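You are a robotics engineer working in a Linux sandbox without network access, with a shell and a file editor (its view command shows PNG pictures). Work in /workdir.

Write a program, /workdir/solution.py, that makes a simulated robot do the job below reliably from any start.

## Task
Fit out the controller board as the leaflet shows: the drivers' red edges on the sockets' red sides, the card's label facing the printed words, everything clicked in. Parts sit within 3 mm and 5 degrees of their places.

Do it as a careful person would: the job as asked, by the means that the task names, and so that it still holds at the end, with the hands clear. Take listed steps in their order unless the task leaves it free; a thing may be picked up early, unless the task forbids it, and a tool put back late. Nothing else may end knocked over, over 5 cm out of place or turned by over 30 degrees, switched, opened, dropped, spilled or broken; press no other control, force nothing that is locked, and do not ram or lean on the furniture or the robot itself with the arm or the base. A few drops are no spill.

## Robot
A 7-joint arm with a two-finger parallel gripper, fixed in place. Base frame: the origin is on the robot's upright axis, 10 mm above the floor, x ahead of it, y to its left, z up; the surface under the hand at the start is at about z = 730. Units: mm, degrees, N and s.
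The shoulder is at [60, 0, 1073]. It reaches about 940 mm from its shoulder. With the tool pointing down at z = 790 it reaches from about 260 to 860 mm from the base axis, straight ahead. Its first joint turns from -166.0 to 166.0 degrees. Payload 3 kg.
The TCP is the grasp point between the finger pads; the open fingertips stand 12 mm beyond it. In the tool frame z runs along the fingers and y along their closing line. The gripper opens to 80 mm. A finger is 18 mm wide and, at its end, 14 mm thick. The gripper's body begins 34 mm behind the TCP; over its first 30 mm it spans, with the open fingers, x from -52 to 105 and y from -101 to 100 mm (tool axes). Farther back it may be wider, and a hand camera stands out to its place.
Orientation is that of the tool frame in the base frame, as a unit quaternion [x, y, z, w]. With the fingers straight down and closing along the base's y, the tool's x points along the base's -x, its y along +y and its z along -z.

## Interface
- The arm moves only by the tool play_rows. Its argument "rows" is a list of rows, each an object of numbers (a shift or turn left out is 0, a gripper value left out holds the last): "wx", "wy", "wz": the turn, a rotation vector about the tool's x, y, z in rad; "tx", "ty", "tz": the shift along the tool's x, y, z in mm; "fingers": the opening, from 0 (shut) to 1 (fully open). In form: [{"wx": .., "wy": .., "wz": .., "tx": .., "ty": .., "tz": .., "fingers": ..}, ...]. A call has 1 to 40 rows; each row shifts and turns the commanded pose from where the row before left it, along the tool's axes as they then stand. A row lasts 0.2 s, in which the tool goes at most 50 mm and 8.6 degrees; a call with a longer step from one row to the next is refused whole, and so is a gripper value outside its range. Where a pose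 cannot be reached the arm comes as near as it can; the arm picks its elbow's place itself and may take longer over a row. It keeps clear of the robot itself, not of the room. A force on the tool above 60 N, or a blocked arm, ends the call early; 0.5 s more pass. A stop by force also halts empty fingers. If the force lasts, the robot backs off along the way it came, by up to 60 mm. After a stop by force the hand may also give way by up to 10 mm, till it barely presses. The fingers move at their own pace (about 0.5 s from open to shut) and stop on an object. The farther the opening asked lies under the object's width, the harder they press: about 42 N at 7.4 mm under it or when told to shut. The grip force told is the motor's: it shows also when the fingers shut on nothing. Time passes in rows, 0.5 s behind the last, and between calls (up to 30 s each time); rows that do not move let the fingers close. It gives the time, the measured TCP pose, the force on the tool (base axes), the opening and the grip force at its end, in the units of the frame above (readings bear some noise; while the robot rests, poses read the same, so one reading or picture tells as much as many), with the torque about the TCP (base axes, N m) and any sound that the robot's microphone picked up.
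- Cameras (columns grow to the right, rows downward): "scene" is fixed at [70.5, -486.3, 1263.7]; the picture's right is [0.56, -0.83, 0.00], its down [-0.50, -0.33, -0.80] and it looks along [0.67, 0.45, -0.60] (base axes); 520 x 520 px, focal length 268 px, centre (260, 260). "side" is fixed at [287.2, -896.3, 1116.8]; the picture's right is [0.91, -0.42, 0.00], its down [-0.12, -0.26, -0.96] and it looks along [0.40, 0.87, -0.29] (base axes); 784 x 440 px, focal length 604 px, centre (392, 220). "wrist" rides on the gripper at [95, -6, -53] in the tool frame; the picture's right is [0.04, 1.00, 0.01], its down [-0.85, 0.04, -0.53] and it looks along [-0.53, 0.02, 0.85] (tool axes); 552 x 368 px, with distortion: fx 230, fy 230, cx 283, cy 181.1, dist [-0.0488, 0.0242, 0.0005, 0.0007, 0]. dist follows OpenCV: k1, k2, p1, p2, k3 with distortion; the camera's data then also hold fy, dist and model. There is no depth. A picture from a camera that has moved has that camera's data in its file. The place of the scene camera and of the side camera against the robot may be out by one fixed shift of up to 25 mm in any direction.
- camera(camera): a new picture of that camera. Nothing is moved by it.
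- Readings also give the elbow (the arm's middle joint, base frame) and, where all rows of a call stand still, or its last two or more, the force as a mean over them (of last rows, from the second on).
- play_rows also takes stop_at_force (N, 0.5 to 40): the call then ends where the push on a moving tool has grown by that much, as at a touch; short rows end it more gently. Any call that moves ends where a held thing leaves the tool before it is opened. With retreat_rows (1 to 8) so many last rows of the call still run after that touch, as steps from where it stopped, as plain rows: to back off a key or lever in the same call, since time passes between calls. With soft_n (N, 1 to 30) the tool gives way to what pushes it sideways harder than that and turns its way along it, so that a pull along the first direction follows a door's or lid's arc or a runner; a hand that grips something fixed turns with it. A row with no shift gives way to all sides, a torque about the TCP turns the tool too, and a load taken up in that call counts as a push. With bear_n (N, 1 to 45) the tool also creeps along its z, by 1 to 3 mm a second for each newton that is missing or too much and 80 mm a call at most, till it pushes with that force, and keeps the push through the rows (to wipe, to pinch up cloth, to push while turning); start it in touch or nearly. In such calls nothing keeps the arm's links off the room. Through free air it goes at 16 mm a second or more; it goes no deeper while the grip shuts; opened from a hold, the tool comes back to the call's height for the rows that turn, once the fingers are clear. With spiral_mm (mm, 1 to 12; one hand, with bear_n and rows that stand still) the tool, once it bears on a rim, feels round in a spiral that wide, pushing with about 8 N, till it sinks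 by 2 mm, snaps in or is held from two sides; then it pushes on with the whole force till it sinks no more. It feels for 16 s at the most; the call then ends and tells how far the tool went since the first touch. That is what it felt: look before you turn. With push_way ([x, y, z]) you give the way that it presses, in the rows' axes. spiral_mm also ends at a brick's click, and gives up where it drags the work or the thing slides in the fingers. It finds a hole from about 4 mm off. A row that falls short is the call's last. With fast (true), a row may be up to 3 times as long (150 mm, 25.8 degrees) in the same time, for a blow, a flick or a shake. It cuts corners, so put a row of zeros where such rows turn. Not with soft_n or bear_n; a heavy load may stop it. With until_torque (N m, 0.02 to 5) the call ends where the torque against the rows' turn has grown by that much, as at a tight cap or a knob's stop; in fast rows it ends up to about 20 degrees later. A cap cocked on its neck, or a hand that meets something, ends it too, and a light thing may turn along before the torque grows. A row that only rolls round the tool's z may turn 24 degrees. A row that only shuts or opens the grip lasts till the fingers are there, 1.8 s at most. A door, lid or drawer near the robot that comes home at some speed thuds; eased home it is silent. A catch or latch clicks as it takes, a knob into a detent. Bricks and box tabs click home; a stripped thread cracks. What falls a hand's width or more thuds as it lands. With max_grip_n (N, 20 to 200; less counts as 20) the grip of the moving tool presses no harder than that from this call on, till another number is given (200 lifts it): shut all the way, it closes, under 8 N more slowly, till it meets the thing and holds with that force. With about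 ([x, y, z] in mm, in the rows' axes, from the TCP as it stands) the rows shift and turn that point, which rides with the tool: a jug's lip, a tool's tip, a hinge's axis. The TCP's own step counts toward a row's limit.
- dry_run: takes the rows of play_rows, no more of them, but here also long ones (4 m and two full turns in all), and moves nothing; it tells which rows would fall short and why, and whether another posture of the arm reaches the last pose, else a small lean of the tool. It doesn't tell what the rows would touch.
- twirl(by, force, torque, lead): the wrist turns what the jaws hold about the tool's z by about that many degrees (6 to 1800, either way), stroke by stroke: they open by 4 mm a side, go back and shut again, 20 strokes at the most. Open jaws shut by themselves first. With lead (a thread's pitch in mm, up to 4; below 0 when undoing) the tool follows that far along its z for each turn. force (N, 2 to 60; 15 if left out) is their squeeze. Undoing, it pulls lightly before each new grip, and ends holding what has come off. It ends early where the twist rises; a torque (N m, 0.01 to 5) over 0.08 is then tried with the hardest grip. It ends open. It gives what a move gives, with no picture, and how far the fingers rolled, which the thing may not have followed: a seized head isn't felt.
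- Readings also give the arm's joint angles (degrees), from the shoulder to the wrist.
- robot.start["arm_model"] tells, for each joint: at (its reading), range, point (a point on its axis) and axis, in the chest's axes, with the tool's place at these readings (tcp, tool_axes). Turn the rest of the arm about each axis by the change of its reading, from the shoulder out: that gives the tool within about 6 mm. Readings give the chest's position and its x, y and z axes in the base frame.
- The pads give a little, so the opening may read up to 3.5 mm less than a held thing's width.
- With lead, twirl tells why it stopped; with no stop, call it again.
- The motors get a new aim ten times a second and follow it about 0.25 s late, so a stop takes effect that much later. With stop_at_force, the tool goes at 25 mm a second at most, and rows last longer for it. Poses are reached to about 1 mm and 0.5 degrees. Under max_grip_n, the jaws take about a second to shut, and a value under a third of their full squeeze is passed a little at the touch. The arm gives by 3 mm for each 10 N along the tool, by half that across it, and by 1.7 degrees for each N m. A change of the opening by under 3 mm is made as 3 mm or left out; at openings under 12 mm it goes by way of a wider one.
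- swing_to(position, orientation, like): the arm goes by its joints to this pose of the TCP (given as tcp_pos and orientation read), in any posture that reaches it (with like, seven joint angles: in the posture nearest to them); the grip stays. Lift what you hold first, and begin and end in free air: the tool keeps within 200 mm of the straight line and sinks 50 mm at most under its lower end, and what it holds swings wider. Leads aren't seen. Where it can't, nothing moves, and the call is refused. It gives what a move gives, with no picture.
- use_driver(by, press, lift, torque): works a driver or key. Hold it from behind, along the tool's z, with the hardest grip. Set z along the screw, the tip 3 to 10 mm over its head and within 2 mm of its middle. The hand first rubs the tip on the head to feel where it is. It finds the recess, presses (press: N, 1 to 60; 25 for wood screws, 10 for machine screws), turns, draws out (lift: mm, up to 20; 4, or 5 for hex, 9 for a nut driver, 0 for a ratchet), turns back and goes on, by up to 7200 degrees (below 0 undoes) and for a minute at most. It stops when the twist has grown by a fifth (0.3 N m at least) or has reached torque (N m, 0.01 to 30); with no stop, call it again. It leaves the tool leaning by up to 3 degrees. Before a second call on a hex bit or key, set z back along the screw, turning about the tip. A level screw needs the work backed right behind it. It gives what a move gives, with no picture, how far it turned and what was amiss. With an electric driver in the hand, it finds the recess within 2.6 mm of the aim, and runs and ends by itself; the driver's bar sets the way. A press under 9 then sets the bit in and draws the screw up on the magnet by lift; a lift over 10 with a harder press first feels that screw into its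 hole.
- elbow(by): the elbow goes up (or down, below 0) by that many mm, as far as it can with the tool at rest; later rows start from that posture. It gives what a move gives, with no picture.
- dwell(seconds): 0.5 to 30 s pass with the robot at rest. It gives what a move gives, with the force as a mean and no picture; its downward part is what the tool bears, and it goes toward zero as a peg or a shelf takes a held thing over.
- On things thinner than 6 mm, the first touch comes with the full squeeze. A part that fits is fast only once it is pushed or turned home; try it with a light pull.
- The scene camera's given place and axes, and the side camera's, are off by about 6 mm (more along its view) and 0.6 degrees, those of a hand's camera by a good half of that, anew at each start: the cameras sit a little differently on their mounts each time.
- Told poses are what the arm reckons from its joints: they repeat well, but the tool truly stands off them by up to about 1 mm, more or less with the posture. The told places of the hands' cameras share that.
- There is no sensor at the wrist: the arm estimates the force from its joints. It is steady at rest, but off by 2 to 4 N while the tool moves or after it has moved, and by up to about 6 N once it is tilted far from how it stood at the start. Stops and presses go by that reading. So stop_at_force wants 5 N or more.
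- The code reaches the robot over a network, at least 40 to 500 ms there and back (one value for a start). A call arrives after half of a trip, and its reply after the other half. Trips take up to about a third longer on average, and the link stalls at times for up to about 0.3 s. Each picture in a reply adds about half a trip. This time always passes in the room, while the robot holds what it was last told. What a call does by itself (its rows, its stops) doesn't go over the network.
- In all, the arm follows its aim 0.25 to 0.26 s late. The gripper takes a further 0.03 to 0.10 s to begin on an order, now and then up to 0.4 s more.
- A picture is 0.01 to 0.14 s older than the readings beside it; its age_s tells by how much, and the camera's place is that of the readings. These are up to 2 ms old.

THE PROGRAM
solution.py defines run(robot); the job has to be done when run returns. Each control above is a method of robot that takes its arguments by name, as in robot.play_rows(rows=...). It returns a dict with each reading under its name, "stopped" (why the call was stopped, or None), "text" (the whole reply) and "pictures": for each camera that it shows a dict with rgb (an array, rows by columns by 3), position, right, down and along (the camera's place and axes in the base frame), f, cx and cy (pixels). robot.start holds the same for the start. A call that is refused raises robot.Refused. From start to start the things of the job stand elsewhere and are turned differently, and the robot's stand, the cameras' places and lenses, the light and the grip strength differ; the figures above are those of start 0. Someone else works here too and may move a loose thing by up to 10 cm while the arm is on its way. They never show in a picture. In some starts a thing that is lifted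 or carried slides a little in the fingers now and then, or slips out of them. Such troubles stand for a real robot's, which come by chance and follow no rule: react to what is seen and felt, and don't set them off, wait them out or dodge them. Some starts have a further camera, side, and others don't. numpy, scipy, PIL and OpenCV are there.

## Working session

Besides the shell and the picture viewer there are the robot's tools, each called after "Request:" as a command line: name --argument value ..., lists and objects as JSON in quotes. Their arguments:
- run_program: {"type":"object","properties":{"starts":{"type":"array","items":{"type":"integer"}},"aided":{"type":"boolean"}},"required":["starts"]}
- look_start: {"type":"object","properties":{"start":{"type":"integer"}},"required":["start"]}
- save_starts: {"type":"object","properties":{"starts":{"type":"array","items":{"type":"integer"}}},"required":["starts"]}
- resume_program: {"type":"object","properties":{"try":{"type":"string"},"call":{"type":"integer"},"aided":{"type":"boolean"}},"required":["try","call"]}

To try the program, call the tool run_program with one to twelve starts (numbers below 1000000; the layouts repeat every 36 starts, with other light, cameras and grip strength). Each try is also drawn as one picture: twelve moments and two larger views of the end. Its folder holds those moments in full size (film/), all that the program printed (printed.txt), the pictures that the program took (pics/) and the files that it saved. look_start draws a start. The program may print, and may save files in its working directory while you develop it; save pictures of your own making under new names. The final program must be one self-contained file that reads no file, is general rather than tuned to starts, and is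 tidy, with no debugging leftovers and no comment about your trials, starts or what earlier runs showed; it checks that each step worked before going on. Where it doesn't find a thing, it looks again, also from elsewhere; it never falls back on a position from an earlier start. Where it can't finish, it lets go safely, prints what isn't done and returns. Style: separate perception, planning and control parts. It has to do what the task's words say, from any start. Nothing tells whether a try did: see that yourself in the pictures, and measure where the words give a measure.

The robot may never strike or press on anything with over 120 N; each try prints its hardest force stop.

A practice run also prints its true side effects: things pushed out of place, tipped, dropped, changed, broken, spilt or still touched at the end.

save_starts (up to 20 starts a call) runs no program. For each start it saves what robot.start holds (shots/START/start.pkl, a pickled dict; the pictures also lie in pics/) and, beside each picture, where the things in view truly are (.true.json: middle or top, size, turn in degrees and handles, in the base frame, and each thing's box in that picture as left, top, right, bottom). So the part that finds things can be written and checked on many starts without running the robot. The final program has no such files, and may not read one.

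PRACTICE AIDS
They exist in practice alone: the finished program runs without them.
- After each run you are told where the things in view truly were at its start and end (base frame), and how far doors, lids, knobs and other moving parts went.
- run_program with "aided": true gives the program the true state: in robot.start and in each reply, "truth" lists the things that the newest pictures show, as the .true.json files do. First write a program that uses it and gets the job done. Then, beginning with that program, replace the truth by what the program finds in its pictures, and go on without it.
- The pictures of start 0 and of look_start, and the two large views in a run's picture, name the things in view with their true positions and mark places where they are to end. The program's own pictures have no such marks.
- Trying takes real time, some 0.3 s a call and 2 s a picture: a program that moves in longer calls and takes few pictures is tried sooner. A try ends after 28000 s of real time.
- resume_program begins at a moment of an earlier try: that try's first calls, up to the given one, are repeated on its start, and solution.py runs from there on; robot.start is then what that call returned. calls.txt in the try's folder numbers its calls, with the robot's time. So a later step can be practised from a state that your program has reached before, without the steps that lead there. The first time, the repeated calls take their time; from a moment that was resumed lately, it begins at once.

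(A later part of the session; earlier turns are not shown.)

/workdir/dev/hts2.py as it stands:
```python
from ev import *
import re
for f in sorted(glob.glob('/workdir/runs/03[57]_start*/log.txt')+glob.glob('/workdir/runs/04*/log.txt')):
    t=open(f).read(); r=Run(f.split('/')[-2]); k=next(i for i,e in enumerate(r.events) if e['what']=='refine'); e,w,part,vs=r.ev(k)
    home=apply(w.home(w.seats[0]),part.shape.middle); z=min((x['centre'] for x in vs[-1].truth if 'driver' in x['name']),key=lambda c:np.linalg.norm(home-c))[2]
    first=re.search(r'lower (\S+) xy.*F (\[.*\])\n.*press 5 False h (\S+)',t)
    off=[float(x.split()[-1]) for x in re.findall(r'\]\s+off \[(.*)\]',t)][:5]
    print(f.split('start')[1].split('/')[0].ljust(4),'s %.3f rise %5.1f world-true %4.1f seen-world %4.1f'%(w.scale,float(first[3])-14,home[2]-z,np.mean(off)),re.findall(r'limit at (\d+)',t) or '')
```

```bash
cd /workdir; cat src/50_plan.py
```

```text
BODY = box_points([box((40, 200), (-45, -34)), box((62, 204), (-100, -45)), box((24, 60), (-75, -47), -40),
                   box((56, 30), (-80, -58), 48), box((20, 36), (-80, -50), 86), box((7, 36), (-85, -58), 99.5),
                   box((7, 36), (-90, -66), 106.5)], 7)
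WRIST = np.array([(58 * np.cos(a), 58 * np.sin(a), z) for a in np.arange(0, 6.2, 0.35) for z in range(-260, -100, 25)])
HAND_OUTLINE = np.vstack([BODY[::3], WRIST, box_points([box((18, 110), (-34, 12))], 18)])


class Terrain:
    """The height of everything known, on a 1 mm grid in the kit's frame."""
    HALF = np.array([720, 540])

    def __init__(self, world, *but):
        self.frame = inverse(world.kit.pose)
        self.heights = np.full(2 * self.HALF[::-1] + 1, world.table - world.kit.pose[2, 3], np.float32)
        blocks = np.vstack([apply(self.frame @ thing.pose, corners(thing.shape.boxes)) for thing in world.known(*but)])
        for block in sorted(blocks, key=lambda points: points[:, 2].max()):
            outline = cv2.convexHull(np.int32(np.rint(4 * (block[:, :2] + self.HALF))))
            cv2.fillConvexPoly(self.heights, outline, float(block[:, 2].max()), shift=2)
        self.widened = {0: self.heights}

    def sink(self, poses, points, margin):
        """For each pose, how far it must rise to get the points above everything within the margin."""
        if margin not in self.widened:
            brush = cv2.getStructuringElement(cv2.MORPH_ELLIPSE, (2 * margin + 1,) * 2)
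            self.widened[margin] = cv2.dilate(self.heights, brush)
        T = np.float32(self.frame @ poses)
        q = T[..., :3, :3] @ np.float32(points).T + T[..., :3, 3:]
        x, y = (np.clip(q[..., k, :] + (half + 0.5), 0, 2 * half).astype(np.int32)
                for k, half in enumerate(self.HALF.tolist()))
        return (self.widened[margin][y, x] - q[..., 2, :]).max(-1)

    def flight(self, poses, load):
        """For each pose, how far it must rise to pass well over everything, also over parts not yet seen."""
        points = np.vstack([HAND_OUTLINE, load])
        T = self.frame @ poses
        lowest = (T[..., 2, :3] @ points.T).min(-1) + T[..., 2, 3]
        return np.maximum(self.sink(poses, points, 22) + 10, 42 - lowest)


@functools.lru_cache(maxsize=64)
def pad_points(width, opening, margin):
    """The room that the fingers sweep between two openings."""
    shut, wide = finger_boxes(min(width + 2 * margin + 1.5, opening)), finger_boxes(opening)
    swept = np.stack([np.minimum(shut[:, 0], wide[:, 0]), np.maximum(shut[:, 1], wide[:, 1])], 1)
    points = box_points(swept, 2.5 + margin / 2)
    return points[box_distance(points + 0.5 * EZ, swept) > -0.1]


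def grip_choices(part, scale):
    """Where the pads may close on a part: the axis, the block and a penalty."""
    boxes, whole = part.shape.boxes, np.array([part.shape.corners.min(0), part.shape.corners.max(0)])
    if part.kind == "driver":
        board, sink = scale * box((15.2, 20.3), (-2.5, 1.6)), scale * box((9, 14), (3, 14.5))
        return [(1, board, 0), (0, board, 0), (1, sink, 0.2), (0, sink, 0.2),
                (2, scale * box((9, 14), (-8.5, 14.5)), 0.55)]
    if part.kind == "fuse":
        body = scale * box((19, 4.6), (3, 12.3))
        return [(0, body, 0), (1, body, 0), (2, whole, 0.4)]
    if part.kind == "card":
        top = scale * box((24, 2.1), (16, 32))
        return [(0, top, 0.05), (1, top, 0), (2, whole, 0.1)]
    return [(0, boxes[0], 0), (1, boxes[0], 0)] + ([(2, whole, 0.3)] if part.kind == "plug" else [])


def seating_hold(part, scale):
    """The part's pose in the tool frame while it is pushed home, and its width between the pads."""
    height, width = {"driver": (1.6 * scale + 13.6, 14), "fuse": (14, 5), "card": (20.5 * scale + 12, 2.1),
                     "plug": (15, 12.6), "fan": (13.8, 40)}[part.kind]
    return inverse(hand((0, 0, height), 180)), width * scale


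def tilt_for(hold, face):
    """The hand's tilt that brings a face of the held part down, and by how much that face then still leans."""
    x, y, z = hold[:3, :3] @ face
    return np.degrees(np.arctan2(x, z)), np.degrees(np.arcsin(min(abs(y), 1)))


NO_LOAD = np.zeros((0, 3))
Grasp = collections.namedtuple("Grasp", "merit tool opening width hold bite skew", defaults=[0])
Place = collections.namedtuple("Place", "tool entry")
Leg = collections.namedtuple("Leg", "poses joints")  # without poses, a swing to the joint angles


class Router:
    """Works out ways for the hand and its load over a terrain."""

    def __init__(self, kinematics, terrain, load):
        self.kinematics, self.terrain, self.load = kinematics, terrain, load

    def rise(self, poses):
        return np.maximum(self.terrain.flight(poses, self.load), 0)

    def lines(self, A, B, hub):
        """Chains of poses from A to B, straight or by way of a hub; the lowest first."""
        found = []
        drawn_in = [pose((turn(EZ, heading(hub) - heading(T[:3, 3])) @ T)[:3, :3], hub) for T in (A, B)]
        for vias in ([], drawn_in, [hand(hub, hand_yaw(T)) for T in drawn_in]):
            stops = [A, *vias, B]
            poses = np.array([A] + [T for pair in zip(stops, stops[1:]) for T in between(*pair, 35)])
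            heights = poses[:, 2, 3] + self.rise(poses)
            poses[:, 2, 3] = np.minimum(np.maximum.accumulate(heights), np.maximum.accumulate(heights[::-1])[::-1])
            if self.kinematics.stretch(poses).max() < 0.995:
                found.append((heights.max() + 60 * len(vias), [A, poses[0], *poses, poses[-1], B]))
        return [stops for _, stops in sorted(found, key=lambda line: line[0])]

    def clear(self, joints):
        return joints is not None and self.terrain.sink(np.eye(4), self.kinematics.forearm(joints), 5) < 12

    def swings(self, start, end):
        """The legs by the joints from one posture to another, or None if hand or forearm would not stay clear."""
        if start is None or end is None:
            return None
        postures = np.linspace(start, end, 16)
        poses = np.array([self.kinematics.forward(joints)[0] for joints in postures])
        if self.rise(poses).max() > 4 or not all(map(self.clear, postures)):
            return None
        return [Leg([], joints) for joints in np.linspace(start, end, 2 + int(np.abs(end - start).max() / 50))[1:]]

    def righting(self, joints, T):
        """The legs that set a drifted posture right at or above a pose, or None."""
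        for lift in (0, 30, 80) if self.rise(T) < 1 else ():
            drifted, fresh = self.kinematics.follow(joints, raised(T, lift)), self.kinematics.posture(raised(T, lift))
            if drifted is None or fresh is None or np.abs(fresh - drifted).max() < 18:
                break
            swings = self.swings(drifted, fresh)
            if swings:
                return [Leg([raised(T, lift)], drifted), *swings]
        return None

    def by_rows(self, joints, stops, delay):
        """The legs along a chain of poses to the last but one, short where the wrist is nearly straight. Or None."""
        kinematics, legs, poses = self.kinematics, [], []
        for row, T in enumerate(T for pair in zip(stops, stops[1:-1]) for T in between(*pair)):
            joints = kinematics.follow(joints, T)
            if not self.clear(joints):
                return None
            poses.append(T)
            strained = abs(joints[2]) > 38 or joints[5] < 10 or kinematics.room(joints) < 14
            righting = self.righting(joints, T) if strained and row >= delay else None
            if righting:
                legs += [Leg(poses + righting[0].poses, righting[0].joints), *righting[1:]]
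                joints, poses = righting[-1].joints, [T]
            elif joints[5] < 20 and len(poses) > 4:
                legs, poses = [*legs, Leg(poses, joints)], [T]
        lower = kinematics.follow(joints, raised(stops[-1], -25))
        return [*legs, Leg(poses, joints)] if self.clear(lower) and kinematics.room(lower) > 6 else None

    def by_joints(self, joints, A, B, lift_a, lift_b):
        """The legs of a way up from A and by the joints to above B, or None."""
        over_a, over_b = raised(A, self.rise(A) + lift_a), raised(B, self.rise(B) + lift_b)
        start = self.kinematics.follow(joints, over_a) if gap(A, over_a)[0] > 1 else joints
        swings = self.swings(start, self.kinematics.posture(over_b))
        end = self.kinematics.follow(swings[-1].joints, B) if swings else None
        return [Leg([over_a], start), *swings, Leg([over_b, raised(B, self.rise(B))], end)] if self.clear(end) else None


class Planner:
    """Chooses views, grasps, places and routes that keep the hand clear and in reach."""
    SETTLES = {"driver": 15, "plug": 3, "fuse": 3, "card": 3, "fan": 12}
    TILTS = (-56, -52, -48, -42, -33, -24, -16, -8, 0, 8, 16, 26, 33, 37)

    def __init__(self, kinematics, world):
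        self.kinematics, self.world = kinematics, world
        self.bench, self.failed = self.list_bench(), []

    def failures(self, tools):
        """For each tool pose, how many grasps like it have failed since the last one that worked."""
        count = np.zeros(tools.shape[:-2])
        for T in self.failed:
            alike = np.abs((tools * T)[..., :3, :3].sum(-2)).min(-1) > np.cos(np.radians(12))
            count += alike & (np.linalg.norm((tools - T)[..., :3, 3], axis=-1) < 20)
        return count

    def reaches(self, T, terrain=None):
        """Whether the arm reaches a pose with its forearm clear of the table, or of all the terrain."""
        joints = self.kinematics.posture(T)
        if joints is None:
            return False
        forearm = self.kinematics.forearm(joints)
        return terrain.sink(np.eye(4), forearm, 5) < 0 if terrain else forearm[:, 2].min() > self.world.table

    def list_bench(self):
        """Spots on the table before the kit, each with a yaw at which the hand can tip both ways; the easiest first."""
        kit, places = self.world.kit.pose, []
        for x, y, side in itertools.product(range(-280, 281, 40), (-160, -200), (90, -90, 60, -60, 120, -120)):
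            spot = apply(kit, (x, y, self.world.table - kit[2, 3]))
            yaw = heading(kit[:3, 1]) + side
            if all(self.reaches(hand(spot + 15 * EZ, yaw, tilt)) for tilt in (-55, 38)):
                strain = (max(520 - np.hypot(*spot[:2]), 0) / 35 + abs(abs(wrap(yaw - heading(spot))) - 90) / 30
                          + abs(x) / 300 + (side < 0) + (y > -200) / 2 + (abs(side) != 90))
                places.append((strain, spot, yaw))
        return [place[1:] for place in sorted(places, key=lambda place: place[0])]

    def route(self, joints, A, B, load=NO_LOAD, delay=0):
        """The legs of a way from A up and over everything to above B, or None. The posture stays for delay rows."""
        router = Router(self.kinematics, Terrain(self.world), load)
        hub = apply(self.world.kit.pose, (0, -90, 70))
        by_rows = (router.by_rows(joints, stops, delay) for stops in router.lines(A, B, hub))
        lifts = sorted(itertools.product((0, 40, 90, 150), repeat=2), key=sum)
        by_joints = (router.by_joints(joints, A, B, *pair) for pair in lifts)
        return next(filter(None, itertools.chain(by_rows, by_joints)), None)

    def viewpoints(self, point, yaw, size=0.0, load=NO_LOAD):
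        """Pairs of tool poses that show a point from aslant and outside the hand's shadow, those near a yaw first."""
        terrain, options = Terrain(self.world), []
        leans = (0, 12, 24) if np.hypot(*point[:2]) > 800 else (0,)
        for change, lean in itertools.product(range(-165, 181, 15), leans):
            middle = shift(point) @ turn(np.cross(point, EZ), lean) @ hand((55 + size) * EZ, yaw + change)
            poses = np.array([middle @ shift(size - 62, side, 0) for side in (-48, 48)])
            poses = raised(poses, max(terrain.flight(poses, load).max(), 0))
            stretch = self.kinematics.stretch(poses)
            strain = 1500 * max(stretch.max() - 0.96, 0) + 500 * max(0.47 - stretch.min(), 0)
            options.append((poses[0, 2, 3] + 0.35 * abs(change) + 2 * lean + strain, poses))
        for _, poses in sorted(options, key=lambda option: option[0]):
            if all(self.reaches(T, terrain) and self.reaches(raised(T, 25)) for T in poses):
                yield list(poses)

    def overlook(self, eye, bracket, yaw):
        """A tool pose with the camera at or near a point, looking down, or None."""
        terrain, front = Terrain(self.world), heading(self.world.kit.pose[:3, 1])
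        yaws = sorted((front, front + 180), key=lambda option: abs(hand_yaw(hand(eye, option)) - yaw))
        yaws.append(heading(eye) + 175)
        for nearer, option in itertools.product((0, 40, 80, 120), yaws):
            T = eye_at(eye - nearer * unit(eye * [1, 1, 0]), option, -20, bracket)
            if terrain.flight(T, NO_LOAD) < 0 and self.reaches(raised(T, 15), terrain):
                return T
        return None

    def grasps(self, part, terrain, skew=0):
        """All ways to take a part as it lies, the best first. With a skew, the closing fingers turn it by that much."""
        found, cloud = [], box_points(part.shape.boxes, max(2, part.shape.radius / 12))
        for axis, block, penalty in grip_choices(part, self.world.scale):
            way, centre, width = part.pose[:3, axis], apply(part.pose, block.mean(0)), block[1, axis] - block[0, axis]
            lean = 90 - angle(way, EZ)
            if abs(lean) > 42:
                continue
            roll, across = np.clip(lean, -14, 14) * (abs(lean) > 6), unit(np.cross(way, EZ))
            penalty += 0.012 * abs(lean - roll) + 0.008 * abs(roll) + 0.04 * np.sqrt(abs(skew))
            frame = shift(centre) @ turn(EZ, skew)
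            gripped = frame @ turn(across, roll - lean) @ shift(-centre) @ part.pose
            hands = [hand((0, 0, 0), heading(way) + side, tilt) @ shift(0, 0, -5)
                     for side in (90, -90) for tilt in self.TILTS]
            tools = np.vstack([frame @ shift(slide * across) @ turn(across, roll) @ hands
                               for slide in range(-10, 11, 2)])
            faces, _, cell = list(face_grid(block, 0.9, False))[2 * axis]
            wider = cloud[np.abs(cloud[:, axis] - block[:, axis].mean()) > width / 2 + 0.8]
            enclosed = apply(part.pose, corners(block) if part.kind == "fan" else cloud)
            span = 2 * np.abs((enclosed - centre) @ gripped[:3, axis]).max()
            body = np.maximum(terrain.sink(tools, np.vstack([BODY, WRIST]), 5) + 1.5, 0)
            for margin, play, cramped in ((4, 13, 0), (2, 9, 0.1), (0, 5, 0.3)):
                lifted = tools.copy()
                pads = terrain.sink(tools, pad_points(width, span + play, margin), margin) + 0.6
                lifted[:, 2, 3] += np.maximum(body, pads)
                into = np.linalg.inv(lifted) @ gripped
                bite = np.clip(pad_depth(into, faces) / 2.5, 0, 1).sum(1) / min(len(faces), 45 / cell)
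                bite *= (pad_depth(into, wider) < -0.7).all(1) & (self.kinematics.stretch(lifted) < 0.985)
                off = np.linalg.norm((into @ np.r_[block.mean(0), 1])[:, :3] - 5 * EZ, axis=1)
                merit = (np.sqrt(np.minimum(bite, 1)) - 0.02 * off - 0.25 * (1 + lifted[:, 2, 2])
                         - penalty - cramped - 0.25 * self.failures(lifted))
                found += [Grasp(merit[i], lifted[i], span + play, width, into[i], bite[i], skew)
                          for i in np.flatnonzero(bite > 0.005)]
        return sorted(found, key=lambda grasp: -grasp.merit)

    def seating_grasp(self, part, at, seat, terrain):
        """The grasp from which an upright part goes straight into its seat, or None."""
        hold, width = seating_hold(part, self.world.scale)
        if angle(at[:3, 2], EZ) > 14:
            return None
        for (margin, play), hand_way, part_way in itertools.product(((2, 11), (0, 6)), BOTH_WAYS, part.ways):
            tool = at @ part_way @ inverse(hold @ hand_way)
            if (self.fits(tool, width, width + play, margin, terrain) < 0 and self.failures(tool) < 3
                    and self.reaches(tool, terrain) and self.reaches(raised(tool, 70))
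                    and self.reaches(self.world.home(seat) @ inverse(hold @ hand_way))):
                return Grasp(1, tool, width + play, width, hold @ hand_way, 1)
        return None

    def may_seat(self, part, grasp):
        """Whether a part still sits in the fingers well enough to be pushed home."""
        now, planned = inverse(grasp.hold), inverse(seating_hold(part, self.world.scale)[0])
        return gap(now, planned)[0] < 4.5 and angle(now[:3, 2], planned[:3, 2]) < 7

    @staticmethod
    def fits(tool, width, opening, margin, terrain):
        """How far the hand must rise from a pose to have room to open; below 0 it has."""
        return max(terrain.sink(tool, pad_points(width, opening, margin), margin) + 0.3,
                   terrain.sink(tool, np.vstack([BODY, WRIST]), 5) + 1.2)

    def on_bench(self, part, grasp, tilt, aligned, drop, terrain, places):
        """The places on the bench at which the hand can let a part go with a tilt, dropping it by drop at most."""
        for spot, yaw in places:
            tool = hand((0, 0, 0), 0, tilt)
            tool = turn(EZ, yaw - aligned * heading((tool @ grasp.hold)[:3, 2])) @ tool
            held = apply(tool @ grasp.hold, part.shape.corners)
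            tool = shift(*(spot - held.mean(0))[:2], spot[2] - held[:, 2].min() + 0.3) @ tool
            lift = max(self.fits(tool, grasp.width, grasp.width + 14, 2, terrain), 0)
            tipped = np.array([hand(spot + 18 * EZ, yaw, lean) for lean in (-52, 34)])
            room = part.kind == "fan" or terrain.sink(tipped, BODY, 5).max() < 0
            if (lift <= drop and room and terrain.sink(tool @ grasp.hold, part.shape.skin.points, 22) < 0
                    and self.reaches(tool, terrain)):
                yield Place(raised(tool, lift), 0)

    def stand_place(self, part, grasp, seat, terrain):
        """Where the held part can be left upright, ready for its seating grasp, or None."""
        upright, lean = tilt_for(grasp.hold, -EZ)
        settles = self.SETTLES[part.kind]
        if lean > settles or not -62 - settles < upright < 46 + settles:
            return None
        if part.kind in ("fuse", "card"):
            free = [stand for stand in self.world.stands(part.kind)
                    if terrain.sink(raised(stand, 11), part.shape.skin.points, 0) < 0]
            tools = [stand @ way @ inverse(grasp.hold) for stand in free for way in BOTH_WAYS]
            lifts = [max(self.fits(tool, grasp.width, grasp.width + 10, 2, terrain), 0.5) for tool in tools]
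            entry = self.world.scale * (6.4 if part.kind == "fuse" else 9.8)
            places = (Place(raised(tool, lift), entry - lift) for tool, lift in zip(tools, lifts)
                      if lift < 2 and self.reaches(tool, terrain) and self.reaches(raised(tool, 60)))
        else:
            tilts = [upright - np.sign(upright) * min(left, abs(upright)) for left in np.linspace(0, settles, 4)]
            drops = [max(floor_gap(part, grasp, tilt), 0.5) + 0.1 for tilt in tilts]
            places = self.on_bench(part, grasp, tilts[np.argmin(drops)], False, min(*drops, 3), terrain, self.bench)
        return next((place for place in places if self.seating_grasp(part, stood(place, grasp), seat, terrain)), None)

    def lay_place(self, part, grasp, terrain, sideways, places):
        """Where the held part can be laid on the bench; sideways, it lies ready to be stood up. Or None."""
        faces = [face for face in part.shape.rests if abs(face[2]) < 0.35 or not sideways]
        tilt, lean = min((tilt_for(grasp.hold, face) for face in faces), key=lambda found: abs(found[0]) + 3 * found[1])
        left = abs(tilt - np.clip(tilt, -50, 33))
        if sideways and max(left, lean) > 20:
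            return None
        aligned = abs((hand((0, 0, 0), 0, tilt) @ grasp.hold)[2, 2]) < 0.6
        drop = 3 if sideways else 12
        return next(self.on_bench(part, grasp, np.clip(tilt, -50, 33), aligned, drop, terrain, places), None)

    def plan(self, part, seat, *ignored):
        """The next grasp that brings a part nearer to its seat, and what it is for: seat, stand, lay or shift."""
        terrain = Terrain(self.world, part, *ignored)
        grasp = self.seating_grasp(part, part.pose, seat, terrain) if seat else None
        if grasp:
            return grasp, "seat"
        plans = []
        for skew in (0, 15, -15, 30, -30, 45, -45):
            plans += itertools.islice(self.uses(part, seat, terrain, skew), 1)
            if any(purpose == "stand" or grasp.merit > -0.1 for grasp, purpose in plans):
                break
        return max(plans, key=lambda plan: plan[0].merit, default=(None, None))

    def uses(self, part, seat, terrain, skew):
        """Grasps in reach after which the part can be put down, each with its purpose; the most useful first."""
        grasps = self.grasps(part, terrain, skew)
        for purpose in ("clear",) if not seat else ("shift",) if skew else ("stand", "lay", "shift"):
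            fit = [grasp for grasp in grasps if purpose != "stand" or self.may_stand(part, grasp)]
            if purpose == "lay":
                fit = [grasp for grasp in fit if grasp.merit > grasps[0].merit - 0.3 and part.kind != "fan"]
            for grasp in fit[:150]:
                if (self.reaches(grasp.tool, terrain) and self.reaches(raised(grasp.tool, 60))
                        and self.place(part, grasp, seat, purpose, terrain)):
                    yield grasp, purpose

    def may_stand(self, part, grasp):
        """Whether a grasp is sure enough to stand the part up, and the hand can tip that far."""
        upright, lean = tilt_for(grasp.hold, -EZ)
        settles = self.SETTLES[part.kind]
        if lean > settles or not (abs(upright) < 30 or part.resting and grasp.opening > grasp.width + 8):
            return False
        if part.kind in ("fuse", "card"):
            return -56 < upright < 44 and (part.kind == "card" or grasp.bite > 0.05)
        tilt = upright - np.sign(upright) * min(settles, abs(upright))
        return floor_gap(part, grasp, tilt) < 0.5 and grasp.bite > 0.3

    def place(self, part, grasp, seat, purpose, terrain):
        if purpose == "stand":
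            return self.stand_place(part, grasp, seat, terrain)
        places = self.bench
        if purpose == "clear":
            places = sorted(places, key=lambda place: -np.linalg.norm(place[0] - self.bench[0][0]))
        return self.lay_place(part, grasp, terrain, purpose == "lay", places)

    def hindrance(self, part, seat, *purposes):
        """A loose part that has to go before a grasp for one of the purposes can be had, or None."""
        def works(ignored):
            return self.plan(part, seat, *ignored)[1] in purposes

        in_the_way = sorted(self.world.loose(part),
                            key=lambda other: (other.kind != "card", -np.linalg.norm(other.middle - part.middle)))
        if not works(in_the_way):
            return None
        for other in list(in_the_way):
            if works(set(in_the_way) - {other}):
                in_the_way.remove(other)
        return next((other for other in reversed(in_the_way) if self.plan(other, None)[0]), None)

    def shun(self, point):
        """Put the bench's places near a point last."""
        self.bench.sort(key=lambda place: np.linalg.norm(place[0] - point) < 70)

    def bare_spot(self):
        """A tool pose with the fingertips on a free part of the bench, or None."""
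        terrain = Terrain(self.world)
        tools = (hand(spot + 12 * EZ, yaw) for spot, yaw in self.bench)
        return next((tool for tool in tools if terrain.sink(tool, HAND_OUTLINE, 22) < 1), None)


def pad_depth(into, points):
    """How far inside the pads' outline points lie, for many poses in the tool frame."""
    q = into[:, :3, :3] @ points.T + into[:, :3, 3:]
    return np.minimum(9 - np.abs(q[:, 0]), 8 - np.abs(q[:, 2] - 4))


def floor_gap(part, grasp, tilt):
    """How far above a level floor a held part still is when the tilted hand is as low as it may go."""
    up = np.array([-np.sin(np.radians(tilt)), 0, -np.cos(np.radians(tilt))])
    lowest = min((BODY @ up).min() - 1.2, (corners(box((18, 0), (-4, 12))) @ up).min() - 0.3)
    return (apply(grasp.hold, part.shape.corners) @ up).min() - lowest


def from_floor(part, grasp):
    """Whether a part is so flat that the fingertips had better touch the floor beside it."""
    heights = apply(part.pose, part.shape.corners)[:, 2]
    tips, body = (apply(grasp.tool, points)[..., 2].min() for points in (corners(finger_boxes(grasp.opening)), BODY))
    return np.ptp(heights) < 7 and tips < heights.min() + 1.2 and body > tips + 3


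def stood(place, grasp):
    """The pose of a part once it has settled upright."""
    T = place.tool @ grasp.hold
    return shift(T[:3, 3]) @ lay(-EZ, T)
```

```bash
cd /workdir; sed -n 1,60p runs/044_start2081/log.txt | cut -c1-220; sed -n 1,45p runs/044_start2081/calls.txt | cut -c1-260
```

```text
[25 43s]     play_rows ["stopped in row 17: the force on the tool changed by as much as was asked; the commanded pose now lies on the row's line,"] F [-2.4, 1.2, 3.0] w 0.0 q [  96  -60 -124  105  -64   52  -80]
[25 43s]     lower 17.7 xy [0.3 0.5] tilt -0 F [-2.4  1.2  3. ]
[26 44s]     press 5 False h 16.7 F [-1.4  1.6  6.3]
[29 47s] SEARCH ['driver', 'driver', 'driver', 'driver', 'driver', 'fuser', 'fusey', 'card', 'plug2', 'plug4', 'fan']
[47 85s]   follow [7, 6] True [-0.  0.] 0.01
[47 85s]   search fan ev 0 v [5, 10, 9, 15] at [-209.8   82.3   16.5] tilt 0 m 1.57 c 0.60 p 0.67 e 0.54 rest TRUE off [ 1.  -2.4  1.5] tilt 0
[47 85s]   search driver ev 1 v [3, 2, 6, 7] at [-117.2  -66.1    6.6] tilt 104 m 1.76 c 0.48 p 0.61 e 0.87 rest TRUE off [ 1.2 -0.9  1.5] tilt 104
[47 85s]   search driver ev 2 v [15, 9, 14, 0] at [-261.6  -53.5    6.8] tilt 104 m 1.25 c 0.27 p 0.53 e 0.62 rest TRUE off [-0.7  0.2  1.7] tilt 104
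[47 85s]   search driver ev 3 v [6, 2, 11, 12] at [102.4 103.8   7.1] tilt 104 m 1.22 c 0.21 p 0.44 e 0.69 rest TRUE off [ 1.6 -0.3  2.1] tilt 104
[47 85s]   search driver ev 4 v [5, 10, 11, 6] at [-148.4  164.8    2.6] tilt 180 m 1.26 c 0.23 p 0.41 e 0.73 rest TRUE off [-0.3 -1.6  2.6] tilt 180
[47 85s]   search driver ev 5 v [2, 9, 11] at [  -5.1 -265.9   33.4] tilt 69 m -0.14 c 0.08 p 0.16 e 0.30 free TRUE off [-206.3  -98.1   28.4] tilt 104
[47 85s]   search driver ev 6 v [15, 7, 9, 1] at [-168.2  -33.7    6.7] tilt 104 m 1.16 c 0.12 p 0.43 e 0.73 rest TRUE off [ 1.3 -1.4  1.7] tilt 104
[47 85s]   search plug4 ev 7 v [8, 9, 5, 12] at [120.5  26.6  10.8] tilt 180 m 0.91 c 0.45 p -0.05 e 0.41 rest TRUE off [0.2 4.3 6.8] tilt 90
[47 85s]   search plug4 ev 8 v [12, 13, 2, 14] at [256.1 103.1   5.9] tilt 90 m 1.40 c 0.80 p 0.02 e 0.56 rest TRUE off [-0.4  0.4  1.9] tilt 90
[47 85s]   search plug4 ev 9 v [5, 7, 9, 3] at [-115.4  -11.7   -0.5] tilt 167 m 0.74 c 0.50 p 0.06 e 0.54 free TRUE off [-20.7 242.3  -4.5] tilt 90
[47 85s]   search plug4 ev 10 v [9, 11] at [ 149.5 -268.2   35.4] tilt 154 m -0.00 c 0.00 p 0.08 e 0.53 free TRUE off [-295.9   -3.1   31.4] tilt 90
[47 85s]   search plug4 ev 11 v [9, 11] at [ 128.4 -303.8   47.5] tilt 56 m 0.01 c 0.29 p 0.11 e 0.35 free TRUE off [-329.9   20.6   43.5] tilt 90
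[47 85s]   search plug4 ev 12 v [2, 9] at [  11.1 -322.5   45. ] tilt 105 m 0.06 c 0.15 p 0.05 e 0.41 free TRUE off [-339.9  139.    40.9] tilt 90
[47 85s]   search plug4 ev 13 v [12, 4, 13, 2] at [212.1 100.4  36.8] tilt 92 m -0.31 c -0.20 p -0.04 e 0.37 free TRUE off [ 0.1 44.5 32.8] tilt 90
[47 85s]   search plug4 ev 14 v [3, 9, 15, 7] at [-159.1  -37.5    6.6] tilt 106 m 0.04 c -0.22 p 0.01 e 0.57 free TRUE off [-43.2 287.9   2.6] tilt 90
[47 85s]   search plug2 ev 15 v [8, 9, 5, 12] at [125.3  28.2   6.9] tilt 90 m 1.75 c 0.72 p 0.19 e 0.87 rest TRUE off [ 1.5 -0.6  2.8] tilt 90
[47 85s]   search card ev 16 v [2, 9] at [ -72.3 -322.1   13.9] tilt 98 m 0.58 c 0.39 p 0.16 e 0.64 free TRUE off [-275.4  331.1   -0.1] tilt 0
[47 85s]   search card ev 17 v [13, 12, 4, 2] at [237.3 -21.9  15.7] tilt 0 m 1.28 c 0.26 p 0.35 e 0.74 rest TRUE off [1.3 0.4 1.7] tilt 0
[47 85s]   search fuser ev 18 v [5, 7, 9, 3] at [-122.5  -12.4    2. ] tilt 88 m 1.98 c 0.76 p 0.63 e 0.81 rest TRUE off [ 1.1 -0.5  2. ] tilt 88
[47 85s]   search fusey ev 19 v [9, 4, 12, 13] at [145.1  -7.3   3.2] tilt 88 m 1.93 c 0.78 p 0.65 e 0.76 rest TRUE off [ 1.7 -0.8  3.2] tilt 88
[47 85s] FIT driver 1
[51 109s]   follow [16, 17] True [-2.7  0. ] 0.08
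[51 109s]   search driver ev 20 v [16, 17] at [-119.3  -65.5    6.5] tilt 104 m 1.65 c 0.50 p 0.70 e 0.69 rest TRUE off [-0.7  1.2  1.5] tilt 104
[51 109s]   plan driver ev 21 lay tilt -16 yaw -28 m 0.73 bite 0.94 w 20.0 open 29.1 0.3s
[58 120s]     creep 0.6 xy [0.4 0. ] tilt -16 F [-1.1 -0.6  3.4]
[59 120s]     grip 19.1
[62 123s]   hold driver ev 22 v [18]  [0. 0. 0.] TRUE off [-0.8  1.4  2. ] tilt 104 flip 0.06 0.09
[69 136s]     creep 0.1 xy [0.1 0.1] tilt -17 F [ 0.  -2.3  4.8]
[76 144s]   search driver ev 23 v [19, 20] at [  76.  -196.8   -2.3] tilt 104 m 1.64 c 0.45 p 0.66 e 0.76 rest TRUE off [ 2.3 -0.2  1.7] tilt 104
[76 144s]   plan driver ev 24 stand tilt -56 yaw 84 m 0.51 bite 0.62 w 20.0 open 33.1 0.3s
[84 157s]     creep 0.4 xy [0.  0.7] tilt -56 F [ 0.  -0.9  4.9]
[85 158s]     grip 18.7
[89 162s]   hold driver ev 25 v [21] SLID [-3.  0.  0.] TRUE off [ 0.1 -0.   1.6] tilt 104 flip 0.18 0.07
[95 173s]     creep -0.2 xy [ 0.  -0.3] tilt 33 F [-1.7 -1.   0.8]
[102 181s]   search driver ev 26 v [22, 23] at [  83.3 -195.9    0. ] tilt 0 m 1.67 c 0.58 p 0.71 e 0.85 free TRUE off [ 0.7  0.5 -0. ] tilt 0
[106 188s]   search driver ev 27 v [22, 23, 24, 25] at [  83.4 -196.2    1.5] tilt 0 m 1.58 c 0.53 p 0.62 e 0.65 rest TRUE off [0.3 0.4 1.5] tilt 0
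[106 188s]   plan driver ev 28 seat tilt -0 yaw 51 m 1.00 bite 1.00 w 13.8 open 24.8 0.0s
[113 199s]     creep -0.4 xy [0.5 0.1] tilt -0 F [-0.8  1.2  0.9]
[114 200s]     grip 12.9
[119 207s]   follow [26, 27] True [2.6 1.2] -0.12
[119 207s]   hold driver ev 29 v [26, 27] SLID [0. 0. 2.] TRUE off [0.6 1.4 0.6] tilt 0 flip 0.19 0.16
[126 218s]     play_rows ["stopped in row 11: the force on the tool changed by as much as was asked; the commanded pose now lies on the row's line,"] F [-1.2, -0.3, 2.7] w 12.9 q [ -47   36   17  115  -20   30 -101]
[126 218s]     lower 3.5 xy [ 0.  -0.1] tilt 0 F [-1.2 -0.3  2.7]
[127 219s]     press 5 False h 2.5 F [-1.7 -0.6  5.8]
[133 228s]     press 21 False h 3.1 F [-2.8  1.4 24. ]
[139 237s]     play_rows ['heard: snap', 'stopped in row 4: the force on the tool passed its limit at 77 N (the readings are from after the stop); the commanded p'] F [1.0, 1.0, 0.8] w 12.9 q [ -47   37   17  115  -21   
[139 237s]     press 50 True h -5.3 F [ 2.1 -0.1 -0.7]
[146 246s]   follow [28, 29] True [-2.5 -0.7] -0.70
[146 246s]   refine driver ev 30 v [28, 29] at [-47.8  24.5  20.4] tilt 0 m 1.87 c 0.39 p 0.77 e 0.88 free TRUE off [-0.   0.9 -0.7] tilt 0
[146 246s]      off [-0.5  0.8 -2.8] 0.2
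[146 246s] FIT driver 2
[150 253s]   follow [30, 31] True [-0.9 -1.1] 0.79
[150 253s]   search driver ev 31 v [30, 31] at [-170.1  -33.1    4.3] tilt 104 m 1.61 c 0.52 p 0.73 e 0.86 free TRUE off [ 0.2  0.7 -0.7] tilt 104
[155 261s]   follow [30, 31, 32, 33] True [ 0.5 -0.1] 0.20
[155 261s]   search driver ev 32 v [30, 31, 32, 33] at [-170.4  -33.5    4.5] tilt 104 m 1.60 c 0.52 p 0.69 e 0.86 free TRUE off [ 0.3  0.9 -0.5] tilt 104
1 3.0 s play_rows
2 3.1 s camera
3 5.1 s play_rows
4 5.3 s camera
5 9.9 s play_rows
6 10.1 s camera
7 14.0 s play_rows
8 14.2 s camera
9 16.2 s play_rows
10 16.3 s camera
11 18.7 s play_rows
12 18.8 s camera
13 22.8 s play_rows
14 23.0 s camera
15 25.2 s play_rows
16 25.3 s camera
17 27.3 s play_rows
18 27.5 s camera
19 31.5 s play_rows
20 31.6 s camera
21 35.4 s play_rows
22 36.9 s play_rows
23 37.7 s play_rows
24 38.6 s play_rows
25 42.8 s play_rows
26 44.2 s play_rows
27 45.1 s play_rows
28 46.1 s play_rows
29 47.0 s play_rows
30 50.9 s play_rows
31 52.9 s swing_to
32 55.0 s swing_to
33 57.2 s swing_to
34 60.9 s play_rows
35 61.0 s camera
36 66.1 s play_rows
37 67.6 s play_rows
38 67.8 s camera
39 70.0 s play_rows
40 71.8 s play_rows
41 72.0 s camera
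42 77.5 s play_rows
43 77.7 s camera
44 81.2 s play_rows
45 81.4 s camera
```

```bash
cd /workdir; cat src/10_drawings.py; cd dev; ./py hts2.py
```

```text
# ======================================================================================
# The kit's drawings, at nominal size; the true scale is measured.
# Kit frame: origin on the wood under the controller's middle, y away from the printed words.
# Part frames: z up and axes as the kit's when the part is seated.
# ======================================================================================

COLOURS = {
    "wood": (205, 163, 115), "table": (150, 150, 150), "mat": (55, 105, 72), "pcb": (22, 85, 42),
    "grey": (95, 95, 100), "black": (35, 35, 37), "steel": (170, 170, 170), "white": (215, 215, 210),
    "red": (185, 38, 42), "orange": (225, 110, 30), "yellow": (215, 170, 35), "gold": (190, 150, 65),
    "blue": (25, 85, 175), "navy": (25, 42, 100), "teal": (35, 150, 145), "label": (190, 190, 190),
}

USUAL_SCALE = 0.965
DRIVER_SOCKETS = [(x, 24) for x in (-48, -24, 0, 24, 48)]
FUSE_STANDS = [(150, -41, 7.9), (205, -41, 7.9)]
CARD_STAND = (262, -41, 0)


def draw_kit():
    """Blocks (material, box) and further lines of the wooden board with its holders."""
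    blocks = [("wood", box((598, 219), (-9, 0), 0, 24))]
    blocks += [("grey", box((214, 130), (0, 4.9)))]
    blocks += [("grey", box((9.5, 23.8), (0, 7.7), x, y))
               for x, y in ((-250, -41), (-200, -41), (-150, -41), (-225, 14), (-165, 14))]
    blocks += [("grey", box((7.9, 39.8), (0, 9.7), x, 84)) for x in (-250, -150)]
    holders = [((24, 10), (16.8, 2.2), z, x, y) for x, y, z in FUSE_STANDS]
    holders += [((32, 10), (26.2, 3.1), 9.8, *CARD_STAND[:2]),
                ((21.3, 14.3), (16.5, 9.5), 4.8, 160, 17), ((36.3, 14.3), (31.5, 9.5), 4.8, 230, 17)]
    blocks += [("grey", box(size, (0, z), x, y)) for size, _, z, x, y in holders]
    return blocks, [line for _, slot, z, x, y in holders for line in rim(slot, z, x, y)]


def draw_controller():
    blocks = [("pcb", box((179.8, 99.8), (4.9, 9.4))),
              ("black", box((13.8, 13.8), (9.4, 11), -18, -6)), ("black", box((7.6, 7.6), (9.4, 11), 22, -6))]
    lines = []
    for x, y in DRIVER_SOCKETS:
        for side, material in ((-1, "red"), (1, "black")):
            blocks.append((material, box((9.9, 24.2), (9.4, 18), x + side * 4.95, y)))
            lines += rim((2.7, 20.6), 18, x + side * 6.35, y)
        blocks.append((None, box((6, 6), (9.4, 18), x, 43)))
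    for material, size, slot, z, x in (("black", (24, 11), (16.1, 2.2), 18.4, -68),
                                       ("black", (24, 11), (16.1, 2.2), 18.4, -36),
                                       ("steel", (30.2, 8.3), (26.1, 4.2), 22.5, 0),
                                       ("orange", (19.2, 12.3), (14.2, 7.3), 18.4, 32),
                                       ("orange", (34.2, 12.3), (29.2, 7.3), 18.4, 66)):
        blocks.append((material, box(size, (9.4, z), x, -28)))
        lines += rim(slot, z, x, -28)
    for side in (-1, 1):
        blocks += [(None, box((11, 11), (9.4, 39.5), side * 74, 24)), (None, box((5, 5), (39.5, 47), side * 74, 24)),
                   (None, box((2, 116), (4.9, 14), side * 99))]
    return blocks, lines


def draw_driver():
    blocks = [("white", box((15.2, 20.3), (0, 1.6))), ("blue", box((9, 14), (1.6, 14.5))),
              ("red", box((2.2, 20.4), (0, 1.7), -6.6)), ("black", box((7, 7), (-1, 0)))]
    for x, material in ((-6.35, "red"), (6.35, "black")):
        blocks += [(material, box((2.5, 20.3), (-2.5, 0), x)), ("gold", box((0.7, 18.4), (-8.5, -2.5), x))]
    return blocks, []


def draw_fuse(colour):
    blocks = [(colour, box((17.8, 4.2), (0, 10.3))), (colour, box((19, 5), (10.3, 12.3)))]
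    return blocks + [("steel", box((5.2, 0.8), (-6.4, 0), x)) for x in (-4.6, 4.6)], []


def draw_card():
    return [("navy", box((24, 2.1), (0, 32))), ("label", box((20, 0.1), (13.6, 30), 0, -1.1)),
            ("gold", box((19, 0.1), (0.5, 7), 0, 1.1))], []


def draw_plug(ways):
    blocks = [("orange", box((7.5 * ways, 12.6), (0, 13.8))), ("orange", box((7.5 * ways - 1, 6.9), (-8, 0)))]
    for x in 7.5 * (np.arange(ways) - (ways - 1) / 2):
        blocks += [("grey", box((4.4, 0.1), (2.9, 7.9), x, y)) for y in (-6.35, 6.35)]
        blocks += [("steel", box((4, 4), (13.8, 13.9), x))]
    return blocks, []


def draw_fan():
    blocks = [("black", box((40, 40), (0, 10))), ("steel", box((14, 14), (10, 10.1))),
              ("teal", box((112, 44), (-4, 0)))]
    blocks += [("teal", box((6.5, 41 - 6 * i), (-4, 0), side * (59.25 + 6.5 * i)))
               for side in (-1, 1) for i in range(4)]
    half = np.array([(82, -10), (82, 10), (56, 22), (-56, 22)])
    lines = [line for z in (-4, 0) for line in loop([(x, y, z) for x, y in (*half, *-half)])]
    return blocks, lines + box_lines(blocks[0][1]) + circle(3, 0, -74) + circle(3, 0, 74) + circle(7.8, 10.1, sides=24)


LEAFLET_SLOPE = 62
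LEAFLET_PICTURES = [(-152, 195, 85, 40), (-50, 195, 85, 45), (50, 198, 100, 80), (150, 198, 100, 80),
                    (-150, 65, 100, 90), (-48, 65, 85, 60), (52, 78, 85, 52), (151, 70, 88, 52)]


def draw_leaflet():
    """The leaflet on its stand as a flight of steps; the origin is the middle of its front foot."""
    slope = np.tan(np.radians(LEAFLET_SLOPE))
    steps = [(None, np.array([[-215, z / slope - 4, z], [215, 200, z + 15]])) for z in range(0, 270, 15)]
    return steps, rim((420, 193), 0, 0, 96)


def face_grid(b, step, with_rims):
    """Points, normals and areas on the six faces of a box."""
    counts = np.maximum(np.ceil((b[1] - b[0]) / step), 1).astype(int)
    cell = (b[1] - b[0]) / counts
    ticks = [b[0, k] + cell[k] * (np.arange(n + 1) if with_rims else np.arange(n) + 0.5) for k, n in enumerate(counts)]
    for k, side in itertools.product(range(3), range(2)):
        points = np.stack(np.meshgrid(*[[b[side, k]] if j == k else ticks[j] for j in range(3)]), -1).reshape(-1, 3)
        yield points, np.eye(3)[k] * (2 * side - 1), cell.prod() / cell[k]


def box_points(boxes, step):
    return np.unique(np.vstack([points for b in boxes for points, _, _ in face_grid(b, step, True)]).round(3), axis=0)


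def sphere_points(count):
    z, a = 1 - (2 * np.arange(count) + 1) / count, np.arange(count) * np.pi * (3 - np.sqrt(5))
    return np.c_[np.sqrt(1 - z * z) * np.cos(a), np.sqrt(1 - z * z) * np.sin(a), z]


class Skin:
    """Small patches that cover a shape, each with its material and the sides from which it shows."""
    SIDES = sphere_points(400)

    def __init__(self, shape, step):
        patches = [(*point, *normal * area, k) for k, b in enumerate(shape.boxes)
                   for points, normal, area in face_grid(b, step, False) for point in points if area > 0.15 * step]
        patches = np.array(patches)
        points, normals = patches[:, :3], unit(patches[:, 3:6])
        shows = ~blocked(points + 0.02 * normals, self.SIDES[:, None], shape.boxes, 0.0)
        keep = (shows & (self.SIDES @ normals.T > 0.2)).mean(0) > 0.03
        self.points, self.areas = np.float32(points[keep]), np.float32(patches[keep, 3:6])
        self.shows = (shows | (self.SIDES @ normals.T < 0))[:, keep]
        self.materials = sorted(set(shape.materials))
        self.material = np.array([self.materials.index(shape.materials[int(k)]) for k in patches[keep, 6]])


class Shape:
    """A drawing at its true scale, as boxes and as points on its edges."""

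    def __init__(self, drawing, scale, edge_step=1.0, block_edges=True):
        blocks, lines = drawing
        self.materials = [material for material, _ in blocks]
        self.boxes = np.array([b for _, b in blocks]) * scale
        self.corners = np.vstack([corners(b) for b in self.boxes])
        self.middle = (self.corners.min(0) + self.corners.max(0)) / 2
        self.radius = np.linalg.norm(self.corners - self.middle, axis=1).max()
        if block_edges:
            lines = lines + [line for material, b in blocks if material not in (None, "gold") for line in box_lines(b)]
        edges = []
        for a, b in lines:
            length = np.linalg.norm(b - a)
            count = max(1, int((length - 1.5) / edge_step)) if length > 0.9 else 0
            edges += [(*scale * (a + (b - a) * (i + 1) / (count + 1)), *unit(b - a)) for i in range(count)]
        edges = np.unique(np.round(edges, 3).reshape(-1, 6), axis=0)
        self.edge_points, self.edge_ways = edges[:, :3], edges[:, 3:]

    def skin(self):
        return Skin(self, max(2.0, self.radius / 14))

    def rests(self):
        """Outward normals of the faces on which the shape can lie."""
        solid = self.boxes[np.ptp(self.boxes, axis=1).min(1) > 0.2]
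        hull, faces = ConvexHull(corners(solid).reshape(-1, 3)).equations, []
        centre = np.average(self.boxes.mean(1), 0, np.prod(self.boxes[:, 1] - self.boxes[:, 0], 1))
        for plane in hull:
            foot = centre - plane[:3] * (plane[:3] @ centre + plane[3])
            if (hull[:, :3] @ foot + hull[:, 3]).max() < 0.15 and all(angle(plane[:3], face) > 1 for face in faces):
                faces.append(plane[:3])
        return faces


class Thing:
    """A shape at a pose."""

    def __init__(self, shape, at=None):
        self.shape, self.pose = shape, at

    @property
    def middle(self):
        return apply(self.pose, self.shape.middle)

    def boxes_near(self, point, radius):
        local = apply(inverse(self.pose), point)
        boxes = self.shape.boxes
        return boxes[np.linalg.norm(local - np.clip(local, boxes[:, 0], boxes[:, 1]), axis=1) < radius]


class Part(Thing):
    """A loose part, with the ways round in which it fits. Its pose is None while it is held or has not been found."""

    def __init__(self, kind, colour, shape):
        super().__init__(shape)
        self.kind, self.colour = kind, colour
        self.ways = BOTH_WAYS if kind in ("fuse", "plug", "fan") else (np.eye(4),)
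        self.resting = self.seated = False


class Seat:
    """A place on the controller for parts of one shape; they enter it depth mm above home."""

    def __init__(self, name, shape, home, depth):
        self.name, self.shape, self.home, self.depth = name, shape, home, depth
        self.part = None


def list_kit(scale):
    """The parts and their seats in the leaflet's order."""
    driver = Shape(draw_driver(), scale)
    rows = [(f"driver {i + 1}", "driver", "blue", driver, (*at, 20.5), 6) for i, at in enumerate(DRIVER_SOCKETS)]
    rows += [("the red fuse", "fuse", "red", Shape(draw_fuse("red"), scale), (-68, -28, 18.4), 6.4),
             ("the yellow fuse", "fuse", "yellow", Shape(draw_fuse("yellow"), scale), (-36, -28, 18.4), 6.4),
             ("the card", "card", "navy", Shape(draw_card(), scale), (0, -28, 9.5), 13),
             ("the two-way plug", "plug", "orange", Shape(draw_plug(2), scale), (32, -28, 18.4), 8),
             ("the four-way plug", "plug", "orange", Shape(draw_plug(4), scale), (66, -28, 18.4), 8),
             ("the fan", "fan", "teal", Shape(draw_fan(), scale, 2.5, block_edges=False), (0, 24, 43.5), 7.5)]
    return ([Part(kind, colour, shape) for _, kind, colour, shape, _, _ in rows],
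            [Seat(name, shape, shift(scale * np.array(at)), scale * depth) for name, _, _, shape, at, depth in rows])
33   s 0.936 rise   1.5 world-true  0.6 seen-world  0.2 
41   s 0.927 rise  -4.6 world-true  0.2 seen-world  0.9 
42   s 0.976 rise  -0.4 world-true  0.1 seen-world  0.4 ['60']
43   s 0.955 rise  -3.8 world-true  0.1 seen-world  0.4 
44   s 0.953 rise   6.9 world-true  0.3 seen-world  0.1 
45   s 0.971 rise   2.4 world-true -0.5 seen-world  0.2 
46   s 0.975 rise  -5.9 world-true  0.5 seen-world  0.2 ['60']
47   s 0.931 rise   1.4 world-true -0.1 seen-world  0.5 
48   s 0.988 rise -12.7 world-true  0.0 seen-world  0.5 ['60']
49   s 0.950 rise   4.4 world-true  0.4 seen-world  0.6 
50   s 0.924 rise   2.0 world-true  0.5 seen-world  0.9 
51   s 0.944 rise   0.0 world-true -0.3 seen-world  0.7 
52   s 0.951 rise   5.0 world-true -0.1 seen-world  0.2 
53   s 0.967 rise  -4.3 world-true  0.8 seen-world  0.3 
54   s 0.982 rise   4.3 world-true  0.3 seen-world  0.6 
55   s 0.949 rise  -2.4 world-true  0.0 seen-world  0.2 
56   s 0.972 rise   1.7 world-true  0.9 seen-world  1.3 ['72', '61']
57   s 0.940 rise  -2.7 world-true -0.0 seen-world  0.4 
58   s 0.999 rise   2.3 world-true  0.3 seen-world  0.8 
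59   s 0.955 rise   1.0 world-true  0.8 seen-world  0.8 
60   s 0.997 rise   3.9 world-true  0.2 seen-world  0.9 ['70']
61   s 0.973 rise  -1.4 world-true  0.2 seen-world  0.2 
62   s 0.996 rise   3.2 world-true  0.5 seen-world  0.8 ['60', '60']
65   s 0.983 rise   1.1 world-true  0.1 seen-world  0.3 
496  s 0.968 rise   1.9 world-true  0.5 seen-world  0.6 
1077 s 0.935 rise   8.2 world-true  0.6 seen-world  0.1 
1157 s 0.922 rise  -1.6 world-true -1.1 seen-world  1.8 
2081 s 0.984 rise   2.7 world-true  2.1 seen-world -2.4 ['77', '120']
```

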